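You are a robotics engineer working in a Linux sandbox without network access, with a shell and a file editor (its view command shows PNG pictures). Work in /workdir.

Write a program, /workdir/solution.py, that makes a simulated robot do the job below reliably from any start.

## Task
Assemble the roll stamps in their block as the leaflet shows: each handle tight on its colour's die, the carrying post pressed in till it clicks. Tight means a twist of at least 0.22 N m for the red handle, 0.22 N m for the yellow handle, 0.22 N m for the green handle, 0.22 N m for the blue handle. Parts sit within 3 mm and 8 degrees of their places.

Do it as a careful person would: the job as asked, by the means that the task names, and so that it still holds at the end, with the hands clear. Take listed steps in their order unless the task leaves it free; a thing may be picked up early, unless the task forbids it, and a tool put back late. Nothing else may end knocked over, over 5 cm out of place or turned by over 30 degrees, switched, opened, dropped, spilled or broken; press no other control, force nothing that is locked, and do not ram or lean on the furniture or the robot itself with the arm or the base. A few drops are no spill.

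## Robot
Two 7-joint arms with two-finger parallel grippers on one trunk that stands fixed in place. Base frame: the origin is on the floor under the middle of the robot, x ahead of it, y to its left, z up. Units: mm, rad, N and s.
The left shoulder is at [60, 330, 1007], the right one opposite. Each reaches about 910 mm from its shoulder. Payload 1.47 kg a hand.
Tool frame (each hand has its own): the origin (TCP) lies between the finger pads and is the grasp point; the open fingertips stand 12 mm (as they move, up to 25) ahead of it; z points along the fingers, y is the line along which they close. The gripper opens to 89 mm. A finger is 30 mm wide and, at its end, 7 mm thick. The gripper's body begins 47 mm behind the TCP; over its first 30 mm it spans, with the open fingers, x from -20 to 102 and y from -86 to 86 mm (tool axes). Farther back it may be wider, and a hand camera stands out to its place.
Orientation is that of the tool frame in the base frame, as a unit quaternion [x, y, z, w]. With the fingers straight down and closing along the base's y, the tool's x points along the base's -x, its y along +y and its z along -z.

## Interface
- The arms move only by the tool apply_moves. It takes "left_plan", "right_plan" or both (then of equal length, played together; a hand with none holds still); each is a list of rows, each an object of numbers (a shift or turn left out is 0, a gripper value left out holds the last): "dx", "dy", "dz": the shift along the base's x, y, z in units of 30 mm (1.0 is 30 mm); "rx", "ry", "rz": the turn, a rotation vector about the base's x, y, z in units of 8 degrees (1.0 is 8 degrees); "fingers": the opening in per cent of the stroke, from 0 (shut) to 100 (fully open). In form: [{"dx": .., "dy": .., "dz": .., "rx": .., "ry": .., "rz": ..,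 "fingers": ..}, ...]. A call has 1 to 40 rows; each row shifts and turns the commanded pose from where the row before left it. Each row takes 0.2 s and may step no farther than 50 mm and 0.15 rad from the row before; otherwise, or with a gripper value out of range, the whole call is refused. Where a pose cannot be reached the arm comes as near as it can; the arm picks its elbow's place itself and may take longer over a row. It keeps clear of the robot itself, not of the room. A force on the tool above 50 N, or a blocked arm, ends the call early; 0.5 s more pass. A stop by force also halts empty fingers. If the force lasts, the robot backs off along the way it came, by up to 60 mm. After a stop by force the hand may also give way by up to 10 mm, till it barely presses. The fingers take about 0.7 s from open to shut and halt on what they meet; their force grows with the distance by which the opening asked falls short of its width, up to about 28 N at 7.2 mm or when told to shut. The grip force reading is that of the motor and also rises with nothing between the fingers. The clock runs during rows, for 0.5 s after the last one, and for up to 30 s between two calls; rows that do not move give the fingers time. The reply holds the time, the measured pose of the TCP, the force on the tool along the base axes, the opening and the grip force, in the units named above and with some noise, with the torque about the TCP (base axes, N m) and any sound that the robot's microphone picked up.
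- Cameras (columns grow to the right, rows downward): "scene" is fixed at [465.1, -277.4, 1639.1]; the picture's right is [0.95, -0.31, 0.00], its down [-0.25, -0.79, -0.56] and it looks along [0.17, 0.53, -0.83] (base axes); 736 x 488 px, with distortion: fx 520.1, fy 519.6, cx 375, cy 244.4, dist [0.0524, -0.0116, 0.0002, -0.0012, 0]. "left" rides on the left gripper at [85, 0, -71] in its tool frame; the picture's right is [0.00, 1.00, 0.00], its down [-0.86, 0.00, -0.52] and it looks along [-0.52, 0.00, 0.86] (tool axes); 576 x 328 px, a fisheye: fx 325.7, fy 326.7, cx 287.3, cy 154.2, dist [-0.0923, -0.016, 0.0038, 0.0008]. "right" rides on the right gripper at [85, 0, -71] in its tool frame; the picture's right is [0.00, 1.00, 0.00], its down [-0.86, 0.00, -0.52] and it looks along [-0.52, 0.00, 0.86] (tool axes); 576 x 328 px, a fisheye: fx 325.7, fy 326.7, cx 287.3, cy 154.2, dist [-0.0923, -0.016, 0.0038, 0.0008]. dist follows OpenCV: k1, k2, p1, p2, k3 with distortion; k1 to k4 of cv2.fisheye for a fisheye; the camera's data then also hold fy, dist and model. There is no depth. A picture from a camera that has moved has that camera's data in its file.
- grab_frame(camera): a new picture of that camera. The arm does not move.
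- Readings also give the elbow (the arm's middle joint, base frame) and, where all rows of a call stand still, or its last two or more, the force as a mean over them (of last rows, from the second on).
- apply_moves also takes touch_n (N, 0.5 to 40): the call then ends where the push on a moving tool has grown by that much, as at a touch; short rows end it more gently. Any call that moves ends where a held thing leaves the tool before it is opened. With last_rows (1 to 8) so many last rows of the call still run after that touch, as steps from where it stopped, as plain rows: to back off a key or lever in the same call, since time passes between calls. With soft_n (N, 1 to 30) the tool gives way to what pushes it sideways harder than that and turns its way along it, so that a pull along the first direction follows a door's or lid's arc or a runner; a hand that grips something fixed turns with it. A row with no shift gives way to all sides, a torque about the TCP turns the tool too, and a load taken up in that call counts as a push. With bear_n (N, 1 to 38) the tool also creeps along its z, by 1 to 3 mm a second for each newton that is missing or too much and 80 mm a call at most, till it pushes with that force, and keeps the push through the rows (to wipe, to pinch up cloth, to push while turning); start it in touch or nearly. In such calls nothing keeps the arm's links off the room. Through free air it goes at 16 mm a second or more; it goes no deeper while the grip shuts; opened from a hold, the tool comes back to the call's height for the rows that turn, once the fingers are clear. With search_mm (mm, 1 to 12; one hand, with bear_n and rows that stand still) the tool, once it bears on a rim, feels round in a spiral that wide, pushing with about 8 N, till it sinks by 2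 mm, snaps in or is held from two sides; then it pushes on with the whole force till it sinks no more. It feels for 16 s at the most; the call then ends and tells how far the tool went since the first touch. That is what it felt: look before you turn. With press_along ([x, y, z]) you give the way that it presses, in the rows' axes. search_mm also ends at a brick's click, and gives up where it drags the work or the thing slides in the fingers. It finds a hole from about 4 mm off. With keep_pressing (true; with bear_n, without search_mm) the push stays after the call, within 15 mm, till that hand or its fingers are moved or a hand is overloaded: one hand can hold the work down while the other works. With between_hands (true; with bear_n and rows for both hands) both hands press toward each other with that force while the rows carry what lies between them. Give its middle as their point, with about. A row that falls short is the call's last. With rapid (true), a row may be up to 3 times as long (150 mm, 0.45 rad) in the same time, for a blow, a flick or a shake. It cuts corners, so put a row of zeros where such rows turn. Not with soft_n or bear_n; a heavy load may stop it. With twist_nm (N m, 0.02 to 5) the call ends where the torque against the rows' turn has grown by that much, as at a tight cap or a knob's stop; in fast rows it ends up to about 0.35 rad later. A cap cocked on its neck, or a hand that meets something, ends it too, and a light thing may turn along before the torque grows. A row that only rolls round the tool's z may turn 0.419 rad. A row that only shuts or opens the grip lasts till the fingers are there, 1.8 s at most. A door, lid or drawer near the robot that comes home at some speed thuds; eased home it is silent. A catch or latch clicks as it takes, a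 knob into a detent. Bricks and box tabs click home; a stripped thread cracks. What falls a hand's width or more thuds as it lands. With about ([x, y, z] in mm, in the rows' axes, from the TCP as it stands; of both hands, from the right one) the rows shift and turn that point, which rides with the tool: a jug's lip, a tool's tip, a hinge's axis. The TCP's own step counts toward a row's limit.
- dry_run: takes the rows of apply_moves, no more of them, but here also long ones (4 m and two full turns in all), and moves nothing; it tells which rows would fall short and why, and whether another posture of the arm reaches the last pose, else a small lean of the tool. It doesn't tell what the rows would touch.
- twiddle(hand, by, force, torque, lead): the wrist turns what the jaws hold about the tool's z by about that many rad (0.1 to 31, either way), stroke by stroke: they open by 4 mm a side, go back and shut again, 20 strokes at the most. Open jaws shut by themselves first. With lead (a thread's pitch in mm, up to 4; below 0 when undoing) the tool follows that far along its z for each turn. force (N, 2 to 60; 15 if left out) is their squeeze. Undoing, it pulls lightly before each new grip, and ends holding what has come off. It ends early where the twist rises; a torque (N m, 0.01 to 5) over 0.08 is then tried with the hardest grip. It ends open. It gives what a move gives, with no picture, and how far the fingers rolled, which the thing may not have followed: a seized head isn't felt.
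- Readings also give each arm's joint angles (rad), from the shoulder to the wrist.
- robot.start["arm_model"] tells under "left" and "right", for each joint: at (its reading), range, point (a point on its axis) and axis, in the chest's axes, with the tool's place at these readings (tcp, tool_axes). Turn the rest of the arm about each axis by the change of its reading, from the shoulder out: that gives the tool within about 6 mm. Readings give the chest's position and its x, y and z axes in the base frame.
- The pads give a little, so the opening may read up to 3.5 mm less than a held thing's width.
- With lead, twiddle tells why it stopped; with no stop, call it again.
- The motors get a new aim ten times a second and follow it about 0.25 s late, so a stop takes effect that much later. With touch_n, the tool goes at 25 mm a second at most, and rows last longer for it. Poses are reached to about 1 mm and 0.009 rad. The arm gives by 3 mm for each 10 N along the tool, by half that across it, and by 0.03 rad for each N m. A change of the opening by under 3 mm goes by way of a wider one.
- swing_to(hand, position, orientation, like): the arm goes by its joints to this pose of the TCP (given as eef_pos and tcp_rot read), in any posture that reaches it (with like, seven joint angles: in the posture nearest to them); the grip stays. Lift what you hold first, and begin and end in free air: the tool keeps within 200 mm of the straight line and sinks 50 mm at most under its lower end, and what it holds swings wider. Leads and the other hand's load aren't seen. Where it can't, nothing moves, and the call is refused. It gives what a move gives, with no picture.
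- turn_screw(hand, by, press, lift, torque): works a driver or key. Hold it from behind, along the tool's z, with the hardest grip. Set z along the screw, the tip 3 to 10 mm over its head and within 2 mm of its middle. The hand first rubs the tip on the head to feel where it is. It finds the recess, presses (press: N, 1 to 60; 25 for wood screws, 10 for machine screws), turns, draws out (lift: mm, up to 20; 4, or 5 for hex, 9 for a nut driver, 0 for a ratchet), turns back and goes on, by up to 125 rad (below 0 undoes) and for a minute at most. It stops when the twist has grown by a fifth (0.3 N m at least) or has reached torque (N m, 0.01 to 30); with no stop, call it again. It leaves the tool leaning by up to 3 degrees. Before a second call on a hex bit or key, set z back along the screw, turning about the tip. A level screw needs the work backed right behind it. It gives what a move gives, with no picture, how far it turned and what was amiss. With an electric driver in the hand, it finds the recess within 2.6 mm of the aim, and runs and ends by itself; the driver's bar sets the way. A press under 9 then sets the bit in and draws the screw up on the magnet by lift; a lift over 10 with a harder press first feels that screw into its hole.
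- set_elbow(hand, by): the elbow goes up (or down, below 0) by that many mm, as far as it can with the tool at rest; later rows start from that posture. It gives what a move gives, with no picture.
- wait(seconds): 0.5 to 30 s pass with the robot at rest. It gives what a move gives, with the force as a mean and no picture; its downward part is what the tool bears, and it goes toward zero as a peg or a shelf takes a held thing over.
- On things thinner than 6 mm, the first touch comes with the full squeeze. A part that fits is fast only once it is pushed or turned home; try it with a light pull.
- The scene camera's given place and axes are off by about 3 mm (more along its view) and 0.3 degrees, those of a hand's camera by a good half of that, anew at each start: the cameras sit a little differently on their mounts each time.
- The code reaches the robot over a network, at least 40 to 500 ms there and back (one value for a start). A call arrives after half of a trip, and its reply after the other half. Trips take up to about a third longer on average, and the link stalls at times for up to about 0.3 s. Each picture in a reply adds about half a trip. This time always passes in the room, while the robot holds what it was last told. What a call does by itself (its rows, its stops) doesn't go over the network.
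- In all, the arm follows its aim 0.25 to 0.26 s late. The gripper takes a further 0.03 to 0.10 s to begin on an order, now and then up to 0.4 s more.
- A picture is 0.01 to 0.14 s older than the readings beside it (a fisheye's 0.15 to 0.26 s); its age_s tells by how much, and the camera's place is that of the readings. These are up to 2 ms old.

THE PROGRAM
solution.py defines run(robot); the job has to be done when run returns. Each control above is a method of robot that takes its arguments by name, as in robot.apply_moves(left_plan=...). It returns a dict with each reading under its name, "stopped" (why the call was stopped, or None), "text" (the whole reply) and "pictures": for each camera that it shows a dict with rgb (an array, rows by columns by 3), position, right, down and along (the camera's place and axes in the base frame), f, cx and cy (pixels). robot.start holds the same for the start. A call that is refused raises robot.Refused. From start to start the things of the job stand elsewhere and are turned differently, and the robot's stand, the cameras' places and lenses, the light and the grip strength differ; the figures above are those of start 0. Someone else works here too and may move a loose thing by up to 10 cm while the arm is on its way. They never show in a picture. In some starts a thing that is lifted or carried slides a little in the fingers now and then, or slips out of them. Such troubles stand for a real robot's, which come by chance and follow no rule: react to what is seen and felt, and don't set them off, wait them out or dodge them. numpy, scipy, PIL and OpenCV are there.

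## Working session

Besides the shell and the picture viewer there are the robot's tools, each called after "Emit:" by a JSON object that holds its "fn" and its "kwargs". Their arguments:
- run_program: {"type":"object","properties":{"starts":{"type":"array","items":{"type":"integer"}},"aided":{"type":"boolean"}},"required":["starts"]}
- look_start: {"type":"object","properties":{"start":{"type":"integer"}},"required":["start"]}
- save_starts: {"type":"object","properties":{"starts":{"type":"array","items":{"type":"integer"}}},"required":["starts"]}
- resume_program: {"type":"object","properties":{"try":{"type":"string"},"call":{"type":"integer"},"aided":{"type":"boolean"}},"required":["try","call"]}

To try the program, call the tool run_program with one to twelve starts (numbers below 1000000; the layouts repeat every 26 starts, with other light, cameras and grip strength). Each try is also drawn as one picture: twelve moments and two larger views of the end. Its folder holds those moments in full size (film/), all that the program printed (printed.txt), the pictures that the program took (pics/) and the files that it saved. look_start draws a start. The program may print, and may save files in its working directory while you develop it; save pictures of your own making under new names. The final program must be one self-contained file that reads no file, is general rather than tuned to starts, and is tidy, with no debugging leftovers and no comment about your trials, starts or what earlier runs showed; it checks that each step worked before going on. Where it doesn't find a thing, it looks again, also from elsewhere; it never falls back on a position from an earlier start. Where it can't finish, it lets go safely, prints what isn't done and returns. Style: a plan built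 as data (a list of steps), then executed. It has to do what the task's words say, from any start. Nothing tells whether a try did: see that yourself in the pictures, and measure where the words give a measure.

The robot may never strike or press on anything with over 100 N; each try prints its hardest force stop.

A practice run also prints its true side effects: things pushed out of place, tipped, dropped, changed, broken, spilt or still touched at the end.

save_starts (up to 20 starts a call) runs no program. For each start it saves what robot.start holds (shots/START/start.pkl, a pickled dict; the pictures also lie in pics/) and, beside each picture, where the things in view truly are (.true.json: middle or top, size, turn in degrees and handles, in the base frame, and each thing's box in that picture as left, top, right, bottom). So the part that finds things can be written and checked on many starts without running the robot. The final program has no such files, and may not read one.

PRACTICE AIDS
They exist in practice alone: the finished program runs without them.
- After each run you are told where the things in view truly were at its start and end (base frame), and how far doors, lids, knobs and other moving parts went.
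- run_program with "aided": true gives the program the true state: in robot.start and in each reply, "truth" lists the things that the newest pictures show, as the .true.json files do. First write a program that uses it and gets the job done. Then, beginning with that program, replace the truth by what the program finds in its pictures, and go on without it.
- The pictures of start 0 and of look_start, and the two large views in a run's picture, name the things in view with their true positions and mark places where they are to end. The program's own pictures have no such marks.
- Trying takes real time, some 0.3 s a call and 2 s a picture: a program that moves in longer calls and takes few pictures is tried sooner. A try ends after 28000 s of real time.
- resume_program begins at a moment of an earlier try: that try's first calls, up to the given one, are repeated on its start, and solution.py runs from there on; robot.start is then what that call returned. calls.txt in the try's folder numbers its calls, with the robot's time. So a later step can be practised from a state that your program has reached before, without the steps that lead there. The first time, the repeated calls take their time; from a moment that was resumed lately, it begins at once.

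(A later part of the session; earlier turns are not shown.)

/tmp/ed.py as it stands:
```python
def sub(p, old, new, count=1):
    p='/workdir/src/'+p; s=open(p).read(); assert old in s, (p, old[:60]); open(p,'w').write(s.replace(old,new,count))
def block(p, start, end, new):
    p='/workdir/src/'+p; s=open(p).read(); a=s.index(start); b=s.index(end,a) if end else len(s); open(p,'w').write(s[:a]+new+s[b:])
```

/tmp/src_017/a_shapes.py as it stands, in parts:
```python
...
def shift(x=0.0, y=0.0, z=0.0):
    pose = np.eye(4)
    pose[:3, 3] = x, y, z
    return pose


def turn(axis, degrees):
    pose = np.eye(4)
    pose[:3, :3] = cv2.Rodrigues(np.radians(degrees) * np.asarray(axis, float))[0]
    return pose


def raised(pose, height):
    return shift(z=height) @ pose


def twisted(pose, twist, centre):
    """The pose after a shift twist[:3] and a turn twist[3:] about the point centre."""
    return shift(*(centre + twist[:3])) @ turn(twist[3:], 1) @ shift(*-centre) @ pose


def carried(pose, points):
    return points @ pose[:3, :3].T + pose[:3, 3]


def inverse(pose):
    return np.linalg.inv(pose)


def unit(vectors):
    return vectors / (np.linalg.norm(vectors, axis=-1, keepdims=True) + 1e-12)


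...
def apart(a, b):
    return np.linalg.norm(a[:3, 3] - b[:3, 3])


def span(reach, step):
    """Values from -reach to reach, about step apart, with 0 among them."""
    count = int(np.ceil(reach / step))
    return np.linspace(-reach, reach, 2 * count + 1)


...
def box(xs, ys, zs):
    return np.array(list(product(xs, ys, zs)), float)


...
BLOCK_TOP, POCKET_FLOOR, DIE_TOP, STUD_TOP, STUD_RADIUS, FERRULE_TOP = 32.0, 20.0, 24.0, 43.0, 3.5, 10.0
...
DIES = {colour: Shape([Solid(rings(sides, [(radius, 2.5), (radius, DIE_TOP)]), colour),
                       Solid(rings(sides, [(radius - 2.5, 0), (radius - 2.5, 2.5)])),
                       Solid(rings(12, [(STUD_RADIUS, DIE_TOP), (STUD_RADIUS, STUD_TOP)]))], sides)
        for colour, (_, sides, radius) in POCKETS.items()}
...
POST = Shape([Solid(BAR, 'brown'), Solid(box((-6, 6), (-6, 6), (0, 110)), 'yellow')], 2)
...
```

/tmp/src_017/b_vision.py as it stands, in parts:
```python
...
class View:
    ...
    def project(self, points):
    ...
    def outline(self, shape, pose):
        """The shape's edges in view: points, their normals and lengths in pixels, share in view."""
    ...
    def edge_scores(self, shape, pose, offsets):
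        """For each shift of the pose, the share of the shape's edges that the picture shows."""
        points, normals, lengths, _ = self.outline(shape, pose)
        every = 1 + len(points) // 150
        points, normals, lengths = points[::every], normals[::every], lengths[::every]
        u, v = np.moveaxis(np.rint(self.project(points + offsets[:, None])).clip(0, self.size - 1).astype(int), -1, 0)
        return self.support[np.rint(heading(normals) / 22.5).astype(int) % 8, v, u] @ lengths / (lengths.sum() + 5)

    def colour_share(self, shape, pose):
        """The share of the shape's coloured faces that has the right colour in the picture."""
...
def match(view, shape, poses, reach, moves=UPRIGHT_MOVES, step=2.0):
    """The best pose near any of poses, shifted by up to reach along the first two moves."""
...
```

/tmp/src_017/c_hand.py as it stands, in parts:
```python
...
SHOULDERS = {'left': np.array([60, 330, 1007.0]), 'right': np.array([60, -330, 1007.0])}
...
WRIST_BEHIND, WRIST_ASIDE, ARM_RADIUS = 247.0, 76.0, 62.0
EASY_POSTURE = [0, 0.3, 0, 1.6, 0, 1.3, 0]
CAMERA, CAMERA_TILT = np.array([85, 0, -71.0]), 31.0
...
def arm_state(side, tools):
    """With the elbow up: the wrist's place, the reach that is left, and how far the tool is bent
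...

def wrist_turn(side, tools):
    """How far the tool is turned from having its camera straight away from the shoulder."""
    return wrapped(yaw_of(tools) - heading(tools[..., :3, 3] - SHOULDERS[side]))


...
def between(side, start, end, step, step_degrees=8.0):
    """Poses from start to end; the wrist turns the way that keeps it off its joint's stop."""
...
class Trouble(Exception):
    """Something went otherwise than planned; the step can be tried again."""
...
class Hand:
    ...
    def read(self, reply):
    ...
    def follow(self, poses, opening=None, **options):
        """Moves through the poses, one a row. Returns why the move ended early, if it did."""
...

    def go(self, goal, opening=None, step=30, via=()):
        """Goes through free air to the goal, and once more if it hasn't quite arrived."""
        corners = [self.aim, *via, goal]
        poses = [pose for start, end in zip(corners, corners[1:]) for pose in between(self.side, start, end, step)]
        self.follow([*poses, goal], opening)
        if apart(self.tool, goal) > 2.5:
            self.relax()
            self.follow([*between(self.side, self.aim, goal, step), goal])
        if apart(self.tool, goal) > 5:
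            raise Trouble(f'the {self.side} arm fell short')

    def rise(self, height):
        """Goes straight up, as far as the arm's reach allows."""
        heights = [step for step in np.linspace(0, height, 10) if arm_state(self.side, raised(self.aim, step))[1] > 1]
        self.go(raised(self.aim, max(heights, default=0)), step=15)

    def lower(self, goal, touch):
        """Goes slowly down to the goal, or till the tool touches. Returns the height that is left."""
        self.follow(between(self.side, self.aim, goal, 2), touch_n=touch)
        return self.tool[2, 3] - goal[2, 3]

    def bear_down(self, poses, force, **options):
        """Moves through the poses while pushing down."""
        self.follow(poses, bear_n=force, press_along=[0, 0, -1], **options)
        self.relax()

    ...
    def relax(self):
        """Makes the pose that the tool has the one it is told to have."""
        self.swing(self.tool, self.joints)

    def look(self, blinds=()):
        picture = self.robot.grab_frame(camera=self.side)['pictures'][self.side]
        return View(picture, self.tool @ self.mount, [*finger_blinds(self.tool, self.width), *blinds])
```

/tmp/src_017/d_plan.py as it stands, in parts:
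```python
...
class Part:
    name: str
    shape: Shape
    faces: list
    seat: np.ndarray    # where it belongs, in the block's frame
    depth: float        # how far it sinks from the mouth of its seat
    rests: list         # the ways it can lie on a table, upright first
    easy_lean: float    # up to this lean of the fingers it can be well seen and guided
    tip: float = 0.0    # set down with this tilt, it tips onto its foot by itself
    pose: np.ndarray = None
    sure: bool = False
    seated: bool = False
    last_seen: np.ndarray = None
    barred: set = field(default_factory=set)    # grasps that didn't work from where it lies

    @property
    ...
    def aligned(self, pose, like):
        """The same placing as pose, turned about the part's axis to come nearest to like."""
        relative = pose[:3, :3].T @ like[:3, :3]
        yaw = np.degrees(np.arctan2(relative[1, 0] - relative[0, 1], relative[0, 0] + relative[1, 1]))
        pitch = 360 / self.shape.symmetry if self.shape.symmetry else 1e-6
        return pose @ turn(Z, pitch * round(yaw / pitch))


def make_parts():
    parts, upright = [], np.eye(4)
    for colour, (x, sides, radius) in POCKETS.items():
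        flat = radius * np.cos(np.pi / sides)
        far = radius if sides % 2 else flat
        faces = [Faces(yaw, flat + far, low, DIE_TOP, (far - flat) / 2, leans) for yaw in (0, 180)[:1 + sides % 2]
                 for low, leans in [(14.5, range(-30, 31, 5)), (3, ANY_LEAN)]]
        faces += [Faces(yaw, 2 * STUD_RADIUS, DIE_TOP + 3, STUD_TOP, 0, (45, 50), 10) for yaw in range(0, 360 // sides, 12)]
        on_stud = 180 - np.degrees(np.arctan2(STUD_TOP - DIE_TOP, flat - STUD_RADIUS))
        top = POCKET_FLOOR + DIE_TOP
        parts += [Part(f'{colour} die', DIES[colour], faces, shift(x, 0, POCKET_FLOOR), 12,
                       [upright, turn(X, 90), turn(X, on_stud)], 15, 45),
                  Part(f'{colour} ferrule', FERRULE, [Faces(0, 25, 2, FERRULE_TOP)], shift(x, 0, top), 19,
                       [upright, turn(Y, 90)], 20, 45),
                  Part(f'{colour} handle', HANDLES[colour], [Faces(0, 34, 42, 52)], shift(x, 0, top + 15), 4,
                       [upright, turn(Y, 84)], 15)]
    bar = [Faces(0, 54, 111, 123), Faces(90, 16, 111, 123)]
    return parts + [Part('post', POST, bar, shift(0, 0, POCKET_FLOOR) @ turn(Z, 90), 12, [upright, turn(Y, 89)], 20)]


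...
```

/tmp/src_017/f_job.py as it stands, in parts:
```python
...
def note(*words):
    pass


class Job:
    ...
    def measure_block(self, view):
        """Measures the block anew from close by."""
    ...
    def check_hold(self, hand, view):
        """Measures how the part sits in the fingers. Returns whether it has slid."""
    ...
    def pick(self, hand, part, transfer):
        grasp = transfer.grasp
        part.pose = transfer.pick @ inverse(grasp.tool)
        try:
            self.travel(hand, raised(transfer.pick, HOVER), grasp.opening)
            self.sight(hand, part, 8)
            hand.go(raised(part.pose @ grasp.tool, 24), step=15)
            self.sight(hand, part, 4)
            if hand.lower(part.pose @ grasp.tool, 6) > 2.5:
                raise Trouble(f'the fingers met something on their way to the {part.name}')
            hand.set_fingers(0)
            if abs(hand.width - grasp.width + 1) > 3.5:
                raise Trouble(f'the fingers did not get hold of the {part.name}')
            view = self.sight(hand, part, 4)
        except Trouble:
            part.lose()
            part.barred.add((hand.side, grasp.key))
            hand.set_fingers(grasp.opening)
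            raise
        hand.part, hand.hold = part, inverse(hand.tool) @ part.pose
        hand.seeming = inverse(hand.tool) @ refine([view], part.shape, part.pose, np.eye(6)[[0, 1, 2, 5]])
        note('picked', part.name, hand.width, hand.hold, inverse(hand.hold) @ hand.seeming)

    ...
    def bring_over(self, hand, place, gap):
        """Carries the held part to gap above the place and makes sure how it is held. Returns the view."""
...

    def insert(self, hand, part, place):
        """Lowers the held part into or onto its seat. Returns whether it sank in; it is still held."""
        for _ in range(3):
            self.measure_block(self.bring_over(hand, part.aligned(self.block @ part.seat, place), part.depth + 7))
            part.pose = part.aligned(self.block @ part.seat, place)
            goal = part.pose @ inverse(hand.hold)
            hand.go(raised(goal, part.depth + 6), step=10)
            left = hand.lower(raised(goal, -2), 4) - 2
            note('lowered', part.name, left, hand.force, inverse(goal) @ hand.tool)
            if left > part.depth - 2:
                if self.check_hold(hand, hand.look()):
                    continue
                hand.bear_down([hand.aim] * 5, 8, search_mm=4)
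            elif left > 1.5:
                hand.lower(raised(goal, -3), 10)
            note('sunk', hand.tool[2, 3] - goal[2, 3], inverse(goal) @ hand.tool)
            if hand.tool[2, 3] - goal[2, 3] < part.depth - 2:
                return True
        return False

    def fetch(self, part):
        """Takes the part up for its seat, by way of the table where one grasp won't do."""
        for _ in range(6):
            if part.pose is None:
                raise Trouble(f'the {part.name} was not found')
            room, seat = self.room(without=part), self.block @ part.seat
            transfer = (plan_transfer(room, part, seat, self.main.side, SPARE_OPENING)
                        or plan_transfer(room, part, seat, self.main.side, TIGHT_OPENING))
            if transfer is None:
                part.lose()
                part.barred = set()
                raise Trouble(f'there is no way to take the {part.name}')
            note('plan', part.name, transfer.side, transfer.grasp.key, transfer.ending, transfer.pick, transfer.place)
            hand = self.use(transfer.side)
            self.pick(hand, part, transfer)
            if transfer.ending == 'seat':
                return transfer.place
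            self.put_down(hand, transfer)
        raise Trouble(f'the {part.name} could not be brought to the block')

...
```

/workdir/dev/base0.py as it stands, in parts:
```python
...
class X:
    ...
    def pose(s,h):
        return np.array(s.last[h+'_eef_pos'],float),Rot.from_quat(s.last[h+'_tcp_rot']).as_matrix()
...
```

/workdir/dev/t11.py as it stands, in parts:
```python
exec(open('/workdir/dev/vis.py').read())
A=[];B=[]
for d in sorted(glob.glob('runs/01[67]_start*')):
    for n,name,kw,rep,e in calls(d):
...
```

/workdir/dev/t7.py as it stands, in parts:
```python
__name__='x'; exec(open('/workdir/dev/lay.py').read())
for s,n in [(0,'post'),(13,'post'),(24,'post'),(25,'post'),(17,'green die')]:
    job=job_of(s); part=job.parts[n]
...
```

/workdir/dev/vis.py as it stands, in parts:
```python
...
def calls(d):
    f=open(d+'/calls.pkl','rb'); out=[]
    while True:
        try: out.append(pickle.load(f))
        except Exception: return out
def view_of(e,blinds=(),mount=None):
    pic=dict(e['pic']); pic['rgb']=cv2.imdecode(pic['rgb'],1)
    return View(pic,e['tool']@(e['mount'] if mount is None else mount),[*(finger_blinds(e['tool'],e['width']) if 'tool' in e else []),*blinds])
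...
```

View /workdir/pics/show.png

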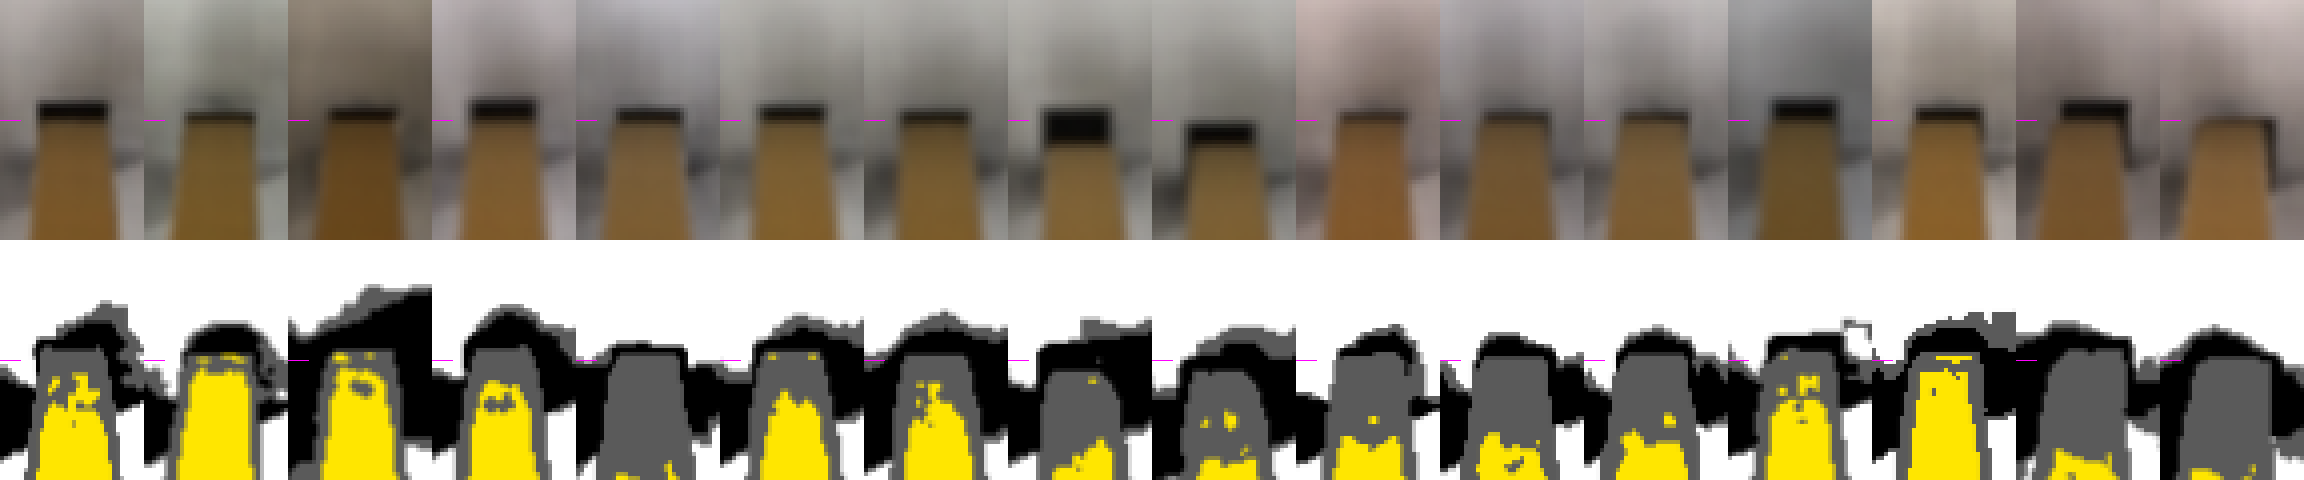

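```bash
cd /workdir && cat > /tmp/e4.py <<'EOF'
exec(open('/workdir/dev/ed.py').read())
F='f_job.py'; D='d_plan.py'; H='c_hand.py'
open('/workdir/src/b_vision.py','a').write('''
def post_as_seen(view, pose):
    """The pose of the post, swung about its bar so that its foot is where the picture's brass ends."""
    bar, facing = carried(pose, POST.middle), np.sign(carried(inverse(pose), view.eye)[0])
    poses = [twisted(pose, np.r_[0, 0, 0, pitch * pose[:3, 1]], bar) for pitch in span(10, 0.2)]
    feet = view.project(np.array([carried(pose, box([6 * facing], span(3, 1), [0])) for pose in poses]))
    brass = cv2.remap(view.rgb[..., 0] - view.rgb[..., 2], feet.astype(np.float32), None, cv2.INTER_LINEAR).mean(1)
    return poses[2 + abs(brass[4:] - brass[:-4]).argmax()]


''')
sub(H, '''def wrist_turn(''', '''def within_reach(side, tool):
    """The tool, leant outward about its TCP no more than the arm needs to reach it."""
    axis = np.cross(unit((tool[:3, 3] - SHOULDERS[side]) * [1, 1, 0]), Z)
    leant = np.array([twisted(tool, np.r_[0, 0, 0, lean * axis], tool[:3, 3]) for lean in range(21)])
    spare = arm_state(side, leant)[1]
    return leant[np.argmax(spare >= min(2.5, spare.max()))]


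def wrist_turn(''')
block(H, '    def go(', '    def bear_down(', '''    def go(self, goal, opening=None, step=30, via=()):
        """Goes through free air to the goal, and once more if it hasn't quite arrived."""
        for corners in ([*via, goal], [goal]):
            legs = [between(self.side, start, end, step) for start, end in zip([self.aim, *corners], corners)]
            self.follow([within_reach(self.side, pose) for leg in [*legs, [goal]] for pose in leg], opening)
            if apart(self.tool, goal) < 3.5:
                return
            self.relax()
        if apart(self.tool, goal) > 5:
            raise Trouble(f'the {self.side} arm fell short')

    def rise(self, height):
        """Goes straight up, as far as the arm's reach allows."""
        poses = [within_reach(self.side, raised(self.aim, step)) for step in np.linspace(0, height, 10)]
        self.go([self.aim, *(pose for pose in poses if arm_state(self.side, pose)[1] > 1)][-1], step=15)

    def lower(self, goal, touch):
        """Goes slowly down to the goal, or till the tool touches. Returns the height that is left."""
        amends = shift(*LASTING_ERROR * (self.aim - self.tool)[:3, 3])
        self.follow([amends @ pose for pose in between(self.side, self.aim, goal, 2)], touch_n=touch)
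        return self.tool[2, 3] - goal[2, 3]

''')
sub(H, "EASY_POSTURE =", "LASTING_ERROR = 0.6     # the share of the tool's miss that stays over a short move\nEASY_POSTURE =")
sub(F, "if hand.lower(part.pose @ grasp.tool, 6) > 2.5:", "if hand.lower(part.pose @ grasp.tool, 6) > 2.5 and hand.reply['stopped']:")
block(F, '    def insert(', '    def fetch(', '''    def peck(self, hand, goal, depth):
        """Lifts the held part off the rim and tries the likeliest spots around, till it sinks."""
        spots = box(span(3, 0.3), span(3, 0.3), [0])
        chances = np.exp(-(spots ** 2).sum(1) / 3)
        for _ in range(10):
            landed = ((hand.tool - goal) @ hand.hold)[:3, 3] * [1, 1, 0]
            chances *= 1 - 0.9 * np.exp(-((spots - landed) ** 2).sum(1))
            aim = shift(*spots[chances.argmax()]) @ goal
            hand.follow([raised(hand.aim, 4), raised(aim, depth + 4), raised(aim, depth + 4)])
            if hand.lower(raised(aim, -2), 4) < depth + 0.5:
                return

    def insert(self, hand, part, place):
        """Lowers the held part into or onto its seat. Returns whether it sank in; it is still held."""
        for _ in range(4):
            view = self.bring_over(hand, part.aligned(self.block @ part.seat, place), part.depth + 7)
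            self.measure_block(view)
            if part.shape is POST:
                note('foot', inverse(hand.tool @ hand.hold) @ post_as_seen(view, hand.tool @ hand.hold))
                hand.hold = hand.seeming = inverse(hand.tool) @ post_as_seen(view, hand.tool @ hand.hold)
            part.pose = part.aligned(self.block @ part.seat, place)
            goal = part.pose @ inverse(hand.hold)
            hand.go(raised(goal, part.depth + 6), step=10)
            left = hand.lower(raised(goal, -2), 4) - 2
            note('lowered', part.name, left, hand.force, inverse(goal) @ hand.tool)
            if left > part.depth - 2:
                if part.shape is POST:
                    self.peck(hand, goal, part.depth)
                elif self.check_hold(hand, hand.look()):
                    continue
                else:
                    hand.bear_down([hand.aim] * 5, 8, search_mm=4)
            if 1.5 < hand.tool[2, 3] - goal[2, 3] < part.depth - 1:
                hand.lower(raised(goal, -3), 10)
            note('sunk', hand.tool[2, 3] - goal[2, 3], inverse(goal) @ hand.tool)
            if hand.tool[2, 3] - goal[2, 3] < part.guided:
                return True
        return False

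''')
sub(D, "    depth: float        # how far it sinks from the mouth of its seat\n", "    depth: float        # how far it sinks from the mouth of its seat\n    guided: float       # from this far above its seat it finds the rest of the way by itself\n")
sub(D, "shift(x, 0, POCKET_FLOOR), 12,\n", "shift(x, 0, POCKET_FLOOR), 12, 9,\n")
sub(D, "shift(x, 0, top), 19,\n", "shift(x, 0, top), 19, 14,\n")
sub(D, "shift(x, 0, top + 15), 4,\n", "shift(x, 0, top + 15), 4, 2,\n")
sub(D, "turn(Z, 90), 12, [upright", "turn(Z, 90), 12, 4, [upright")
EOF
python3 /tmp/e4.py && dev/build.sh debug && cat > dev/t10.py <<'EOF'
exec(open('/workdir/dev/vis.py').read())
for d in sorted(glob.glob('runs/01[67]_start*')):
    out=[]
    for n,name,kw,rep,e in calls(d):
        if name=='grab_frame' and e.get('held')=='post' and abs((e['tool']@e['hold'])[2,3]-776)<6:
            p=e['tool']@e['hold']; out.append('%.1f'%(inverse(p)@post_as_seen(view_of(e),p))[0,3])
    print(d[5:],*out,end='; ')
pics=[e for n,name,kw,rep,e in calls('runs/017_start17') if name=='grab_frame']; e=pics[36]; v=view_of(e); p=e['parts']['green die'][0]; sh=DIES['green']
sc,p=match(v,sh,[p],3); o=v.outline(sh,p); print(sc,v.edge_scores(sh,p,np.zeros((1,3))),v.colour_share(sh,p),o[2].sum(),o[3])
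EOF
python3 dev/t10.py
```

```text
1544 solution.py
016_start3 0.0; 016_start4; 016_start8 0.0; 017_start0 -0.0; 017_start1 0.0; 017_start10 0.0; 017_start13 0.0 -0.4 -4.5 -4.5; 017_start16 0.0; 017_start17 0.0; 017_start2 0.0; 017_start24 0.0; 017_start25 -0.4; 017_start7 0.0 -0.4; 0.37125099199906614 [0.75937703] 0.9230769230769231 112.94448961143077 0.22
```

```bash
cd /workdir && wc -l src/* solution.py && cat dev/build.sh && cat src/a_shapes.py && cat src/c_hand.py
```

```text
   179 src/a_shapes.py
   213 src/b_vision.py
   209 src/c_hand.py
   255 src/d_plan.py
   124 src/e_find.py
   525 src/f_job.py
  1544 solution.py
  3049 total
#!/bin/bash
cd /workdir; cat src/*.py > solution.py; [ "$1" = debug ] && cat dev/debug.py >> solution.py; python3 -c "import ast;ast.parse(open('solution.py').read())"; wc -l solution.py
"""Assembles the roll stamps: dies into the block, ferrules, handles, then the carrying post.

Lengths are in mm and angles in degrees. A pose is a 4 x 4 matrix. A part's frame has its
origin in the middle of its foot and z along its axis.
"""
from contextlib import suppress
from dataclasses import dataclass, field
from itertools import combinations, product

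import cv2
import numpy as np
from scipy.sparse.csgraph import dijkstra
from scipy.spatial import ConvexHull
from scipy.spatial.transform import Rotation

TABLE = 740.0
X, Y, Z = np.eye(3)


# ---------------------------------------------------------------- poses

def shift(x=0.0, y=0.0, z=0.0):
    pose = np.eye(4)
    pose[:3, 3] = x, y, z
    return pose


def turn(axis, degrees):
    pose = np.eye(4)
    pose[:3, :3] = cv2.Rodrigues(np.radians(degrees) * np.asarray(axis, float))[0]
    return pose


def raised(pose, height):
    return shift(z=height) @ pose


def twisted(pose, twist, centre):
    """The pose after a shift twist[:3] and a turn twist[3:] about the point centre."""
    return shift(*(centre + twist[:3])) @ turn(twist[3:], 1) @ shift(*-centre) @ pose


def carried(pose, points):
    return points @ pose[:3, :3].T + pose[:3, 3]


def inverse(pose):
    return np.linalg.inv(pose)


def unit(vectors):
    return vectors / (np.linalg.norm(vectors, axis=-1, keepdims=True) + 1e-12)


def angle(a, b):
    return np.degrees(np.arccos(np.clip(unit(a) @ unit(b), -1, 1)))


def heading(vector):
    return np.degrees(np.arctan2(vector[..., 1], vector[..., 0]))


def wrapped(degrees):
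    return (degrees + 180) % 360 - 180


def apart(a, b):
    return np.linalg.norm(a[:3, 3] - b[:3, 3])


def span(reach, step):
    """Values from -reach to reach, about step apart, with 0 among them."""
    count = int(np.ceil(reach / step))
    return np.linspace(-reach, reach, 2 * count + 1)


# ---------------------------------------------------------------- shapes

def rings(sides, profile, x=0.0):
    """Corners of regular polygons at each (radius, height), with one side facing -y."""
    a = np.radians(-90 + (np.arange(sides) + 0.5) * 360 / sides)
    return np.array([(x + r * c, r * s, z) for r, z in profile for c, s in zip(np.cos(a), np.sin(a))])


def box(xs, ys, zs):
    return np.array(list(product(xs, ys, zs)), float)


class Solid:
    """A convex body, with points along its edges and on its faces."""

    def __init__(self, corners, colour=None, spacing=2.5):
        hull = ConvexHull(corners)
        self.corners, self.colour = corners[hull.vertices], colour
        self.planes = np.unique(hull.equations.round(5), axis=0)
        normals, edges, skin = hull.equations[:, :3], [], []
        for i, triangle in enumerate(hull.simplices):
            for k, j in enumerate(hull.neighbors[i]):
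                if i < j and normals[i] @ normals[j] < 0.9999:
                    a, b = corners[np.delete(triangle, k)]
                    count = max(1, round(np.linalg.norm(b - a) / spacing))
                    edges += [(a + (b - a) * (m + 0.5) / count, (b - a) / count, normals[i], normals[j])
                              for m in range(count)]
            count = int(np.ceil(np.ptp(corners[triangle], axis=0).max() / spacing))
            skin += [np.array([u, v, count - u - v]) @ corners[triangle] / count
                     for u in range(count + 1) for v in range(count + 1 - u)]
        self.edges = np.array(edges)
        skin = np.vstack([self.corners, skin])
        self.skin = skin[np.unique(np.round(skin / (2 * spacing)), axis=0, return_index=True)[1]]

    def placed(self, pose):
        return Solid(carried(pose, self.corners), self.colour)

    def hides(self, points, eye):
        room = -(points @ self.planes[:, :3].T + self.planes[:, 3]) - 0.15
        rate = (eye - points) @ self.planes[:, :3].T + 1e-9
        enter = np.where(rate < 0, room / rate, 0).max(axis=1)
        leave = np.where(rate > 0, room / rate, 1).min(axis=1)
        return enter < leave


@dataclass(eq=False)
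class Shape:
    solids: list
    symmetry: int = 1           # how many turns about z look alike; 0 for a round part
    marks: list = ()            # flat features on the solids: holes and pockets

    def __post_init__(self):
        self.edges = np.vstack([solid.edges for solid in [*self.solids, *self.marks]])
        self.corners = np.vstack([solid.corners for solid in self.solids])
        self.skin = np.vstack([solid.skin for solid in self.solids])
        self.colour = self.solids[0].colour
        self.middle = np.array([0, 0, self.solids[0].corners[:, 2].mean()])

    def unhidden(self, points, eye):
        return ~np.any([solid.hides(points, eye) for solid in self.solids], axis=0)

    def outline(self, eye):
        """Points on the edges that show from eye, and the piece of edge that each stands for."""
        points, pieces, left, right = self.edges.transpose(1, 0, 2)
        sight = unit(eye - points)
        left_faces, right_faces = (left * sight).sum(1), (right * sight).sum(1)
        sharp = (left * right).sum(1) < 0.6
        shows = (left_faces * right_faces < 0) | (sharp & (np.minimum(left_faces, right_faces) > 0.15))
        points, pieces = points[shows], pieces[shows]
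        free = self.unhidden(points, eye)
        return points[free], pieces[free]


def mark(sides, radius, height, x=0.0, spacing=2.5):
    return Solid(rings(sides, [(radius, height - 0.02), (radius, height + 0.02)], x), spacing=spacing)


COLOURS = ('red', 'yellow', 'green', 'blue')
POCKETS = {'red': (-127.5, 5, 29.0), 'yellow': (-53.2, 4, 31.8),    # place along the block,
           'green': (53.2, 6, 29.0), 'blue': (127.5, 8, 28.2)}      # sides and radius of the die
BLOCK_TOP, POCKET_FLOOR, DIE_TOP, STUD_TOP, STUD_RADIUS, FERRULE_TOP = 32.0, 20.0, 24.0, 43.0, 3.5, 10.0

BLOCK = Shape([Solid(box((-168, 168), (-43, 43), (0, BLOCK_TOP)), 'white', 4)],
              marks=[mark(sides, radius + 0.4, BLOCK_TOP, x) for x, sides, radius in POCKETS.values()]
              + [mark(4, 8.7, BLOCK_TOP)])
DIES = {colour: Shape([Solid(rings(sides, [(radius, 2.5), (radius, DIE_TOP)]), colour),
                       Solid(rings(sides, [(radius - 2.5, 0), (radius - 2.5, 2.5)])),
                       Solid(rings(12, [(STUD_RADIUS, DIE_TOP), (STUD_RADIUS, STUD_TOP)]))], sides)
        for colour, (_, sides, radius) in POCKETS.items()}
FERRULE = Shape([Solid(rings(32, [(12.5, 0), (12.5, FERRULE_TOP)]), 'yellow')], 0,
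                [mark(16, 4.5, 0), mark(16, 4.5, FERRULE_TOP)])
CAP = [(14.2, 36), (17, 42), (17, 52), (15.6, 55.6), (11, 58.3), (4, 60)]
HANDLES = {colour: Shape([Solid(rings(24, CAP), colour), Solid(rings(24, [(13, 0), (13.8, 12), (13.8, 36)]))], 0)
           for colour in COLOURS}
BAR = np.vstack([box((-x, x), (-y, y), (117 - z, 117 + z))
                 for x, y, z in [(8, 24, 4), (5, 27, 4), (5, 24, 7), (7, 26, 6)]])
POST = Shape([Solid(BAR, 'brown'), Solid(box((-6, 6), (-6, 6), (0, 110)), 'yellow')], 2)
STAND = Shape([Solid(box((-28, 28), (-28, 28), (0, 26)))], 4)
STAND_FLOOR = 6.0
LEAFLET = Shape([Solid(np.array([(x + dx, y, z) for x, z in [(0, 1), (135, 265)]
                                 for y in (-210, 210) for dx in (0, 1)], float), 'white', 7)])


# ---------------------------------------------------------------- the hand

STROKE = 89.0
PAD_LENGTH, PAD_HALF_WIDTH = 34.0, 15.0
SHOULDERS = {'left': np.array([60, 330, 1007.0]), 'right': np.array([60, -330, 1007.0])}
UPPER_ARM, FOREARM, FOREARM_SKEW = 297.7, 351.2, 12.75
WRIST_BEHIND, WRIST_ASIDE, ARM_RADIUS = 247.0, 76.0, 62.0
LASTING_ERROR = 0.6     # the share of the tool's miss that stays over a short move
EASY_POSTURE = [0, 0.3, 0, 1.6, 0, 1.3, 0]
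CAMERA, CAMERA_TILT = np.array([85, 0, -71.0]), 31.0


def pointing(yaw, lean):
    """The tool with its camera towards yaw and its fingers leaning from straight down that way."""
    return turn(Z, yaw) @ turn(Y, -lean) @ turn(X, 180)


def yaw_of(tools):
    return heading(tools[..., :3, 1]) + 90


def fingertip(opening):
    """How far the fingertips stand ahead of the TCP."""
    return np.sqrt(55 ** 2 - (35.47 - (STROKE - opening) / 2) ** 2) - 30.04


def gripper_boxes(*openings):
    """Low and high corners (tool frame) of boxes that hold the hand at all these openings."""
    inner, outer = min(openings) / 2, max(openings) / 2
    front, back = max(map(fingertip, openings)), min(map(fingertip, openings))
    boxes = [((-31, -53, -150), (31, 53, -47)), ((30, -15, -125), (110, 15, -62)),
             ((-56, -17, -130), (-30, 17, -72)), ((-40, -40, -230), (40, 40, -150))]
    for thickness, near, far in [(7.5, 0, 20), (17, 18, 50), (32, 49, 66), (48, 65, 100)]:
        for low, high in [(inner, outer + thickness), (-outer - thickness, -inner)]:
            boxes.append(((-PAD_HALF_WIDTH, low, back - far), (PAD_HALF_WIDTH, high, front - near)))
    return np.array(boxes, float)


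def gripper_points(*openings):
    """Points on the surface of the hand, close together near the fingertips."""
    points = []
    for low, high in gripper_boxes(*openings):
        spacing = 8 if high[2] > -20 else 17
        grid = box(*(np.linspace(a, b, 1 + int(np.ceil((b - a) / spacing))) for a, b in zip(low, high)))
        points.append(grid[(np.isclose(grid, low) | np.isclose(grid, high)).any(1)])
    return np.vstack(points)


def finger_blinds(tool, opening):
    """What the fingers hide from the hand's own camera."""
    return [(Solid(box(*np.transpose([low - 1.2, high + 1.2])), spacing=100), tool)
            for low, high in gripper_boxes(opening)[4:10]]


def arm_state(side, tools):
    """With the elbow up: the wrist's place, the reach that is left, and how far the tool is bent
    down from the forearm (as a sine). Where it isn't bent down, the wrist would turn over."""
    axis = tools[..., :3, 2]
    back = tools[..., :3, 3] - WRIST_BEHIND * axis - SHOULDERS[side]
    forearm = unit(back)
    for _ in range(3):
        wrist = back - WRIST_ASIDE * unit(forearm - axis * (forearm * axis).sum(-1, keepdims=True))
        length, outward = np.linalg.norm(wrist, axis=-1, keepdims=True), unit(wrist * [1, 1, 0])
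        drop = np.arccos(((FOREARM ** 2 + length ** 2 - UPPER_ARM ** 2) / (2 * FOREARM * length)).clip(-1, 1))
        pitch = np.arcsin(wrist[..., 2:] / length) - drop - np.radians(FOREARM_SKEW)
        forearm = outward * np.cos(pitch) + Z * np.sin(pitch)
    bend = (axis * (outward * np.sin(pitch) - Z * np.cos(pitch))).sum(-1)
    return wrist + SHOULDERS[side], UPPER_ARM + FOREARM - length[..., 0], bend


def within_reach(side, tool):
    """The tool, leant outward about its TCP no more than the arm needs to reach it."""
    axis = np.cross(unit((tool[:3, 3] - SHOULDERS[side]) * [1, 1, 0]), Z)
    leant = np.array([twisted(tool, np.r_[0, 0, 0, lean * axis], tool[:3, 3]) for lean in range(21)])
    spare = arm_state(side, leant)[1]
    return leant[np.argmax(spare >= min(2.5, spare.max()))]


def wrist_turn(side, tools):
    """How far the tool is turned from having its camera straight away from the shoulder."""
    return wrapped(yaw_of(tools) - heading(tools[..., :3, 3] - SHOULDERS[side]))


def forearm_points(side, tools):
    """Points on the underside of the wrist and forearm."""
    wrist = arm_state(side, tools)[0][:, None]
    under = ARM_RADIUS * np.array([-Z, *(0.7 * (side_ - Z) for side_ in (X, -X, Y, -Y))])
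    return np.hstack([wrist + share * (SHOULDERS[side] - wrist) + under for share in (0, 0.08, 0.16, 0.24, 0.32)])


def between(side, start, end, step, step_degrees=8.0):
    """Poses from start to end; the wrist turns the way that keeps it off its joint's stop."""
    radial = [heading(tool[:3, 3] - SHOULDERS[side]) for tool in (start, end)]
    yaw = radial[1] + wrist_turn(side, end) - radial[0] - wrist_turn(side, start)
    rest = np.degrees(Rotation.from_matrix((turn(Z, -yaw) @ end)[:3, :3] @ start[:3, :3].T).as_rotvec())
    count = max(1, int(np.ceil(max(apart(start, end) / step, np.hypot(yaw, np.linalg.norm(rest)) / step_degrees))))
    poses = []
    for share in np.arange(1, count + 1) / count:
        pose = turn(Z, share * yaw) @ turn(rest, share) @ start
        pose[:3, 3] = start[:3, 3] + share * (end[:3, 3] - start[:3, 3])
        poses.append(pose)
    return poses


class Trouble(Exception):
    """Something went otherwise than planned; the step can be tried again."""


class Slip(Trouble):
    """The held part has fallen out of the fingers."""


class Hand:
    """One arm: where it was told to be (aim), where it is (tool) and what it holds."""

    def __init__(self, robot, side):
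        self.robot, self.side = robot, side
        self.clicked = False
        self.read(robot.start)
        self.aim = self.tool
        camera = np.eye(4)
        camera[:3] = np.transpose([robot.start['pictures'][side][key] for key in ('right', 'down', 'along', 'position')])
        self.mount = inverse(self.tool) @ camera
        self.part = self.hold = None    # the part in the fingers, and its pose in the tool frame
        self.seeming = None             # the pose in the tool frame that fits its picture best

    def read(self, reply):
        self.reply = reply
        self.tool = shift(*reply[f'{self.side}_eef_pos'])
        self.tool[:3, :3] = Rotation.from_quat(reply[f'{self.side}_tcp_rot']).as_matrix()
        self.width = reply[f'{self.side}_width']
        self.joints = list(reply[f'{self.side}_joint angles'])
        self.force = np.array(reply[f'{self.side}_contact_force'])
        self.torque = np.array(reply[f'{self.side}_ft_torque'])
        self.clicked |= any(sound in str(reply.get('heard')) for sound in ('snap', 'click'))

    @property
    def turned_over(self):
        return abs(self.joints[4]) > 1.9 or self.joints[5] < 0

    def rows(self, poses, opening=None):
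        rows = []
        for last, pose in zip([self.aim, *poses], poses):
            spin = np.degrees(Rotation.from_matrix(pose[:3, :3] @ last[:3, :3].T).as_rotvec())
            values = [*(pose - last)[:3, 3] / 30, *spin / 8]
            rows.append(dict(zip(('dx', 'dy', 'dz', 'rx', 'ry', 'rz'), map(float, values))))
            if opening is not None:
                rows[-1]['fingers'] = float(min(100, 100 * opening / STROKE))
        return {f'{self.side}_plan': rows}

    def follow(self, poses, opening=None, **options):
        """Moves through the poses, one a row. Returns why the move ended early, if it did."""
        for first in range(0, len(poses), 40):
            batch = poses[first:first + 40]
            self.read(self.robot.apply_moves(**self.rows(batch, opening), **options))
            stopped = self.reply['stopped']
            self.aim = self.tool if stopped else batch[-1]
            if stopped and 'left the tool' in stopped:
                raise Slip('the part slipped out of the fingers')
            if stopped and not options:
                raise Trouble(f'the {self.side} arm was stopped')
            if stopped:
                return stopped
        return None

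    def go(self, goal, opening=None, step=30, via=()):
        """Goes through free air to the goal, and once more if it hasn't quite arrived."""
        for corners in ([*via, goal], [goal]):
            legs = [between(self.side, start, end, step) for start, end in zip([self.aim, *corners], corners)]
            self.follow([within_reach(self.side, pose) for leg in [*legs, [goal]] for pose in leg], opening)
            if apart(self.tool, goal) < 3.5:
                return
            self.relax()
        if apart(self.tool, goal) > 5:
            raise Trouble(f'the {self.side} arm fell short')

    def rise(self, height):
        """Goes straight up, as far as the arm's reach allows."""
        poses = [within_reach(self.side, raised(self.aim, step)) for step in np.linspace(0, height, 10)]
        self.go([self.aim, *(pose for pose in poses if arm_state(self.side, pose)[1] > 1)][-1], step=15)

    def lower(self, goal, touch):
        """Goes slowly down to the goal, or till the tool touches. Returns the height that is left."""
        amends = shift(*LASTING_ERROR * (self.aim - self.tool)[:3, 3])
        self.follow([amends @ pose for pose in between(self.side, self.aim, goal, 2)], touch_n=touch)
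        return self.tool[2, 3] - goal[2, 3]

    def bear_down(self, poses, force, **options):
        """Moves through the poses while pushing down."""
        self.follow(poses, bear_n=force, press_along=[0, 0, -1], **options)
        self.relax()

    def set_fingers(self, opening):
        self.follow([self.aim], opening)

    def swing(self, goal, posture=EASY_POSTURE):
        self.read(self.robot.swing_to(hand=self.side, position=goal[:3, 3].tolist(), like=posture,
                                      orientation=Rotation.from_matrix(goal[:3, :3]).as_quat().tolist()))
        self.aim = goal

    def relax(self):
        """Makes the pose that the tool has the one it is told to have."""
        self.swing(self.tool, self.joints)

    def look(self, blinds=()):
        picture = self.robot.grab_frame(camera=self.side)['pictures'][self.side]
        return View(picture, self.tool @ self.mount, [*finger_blinds(self.tool, self.width), *blinds])
```

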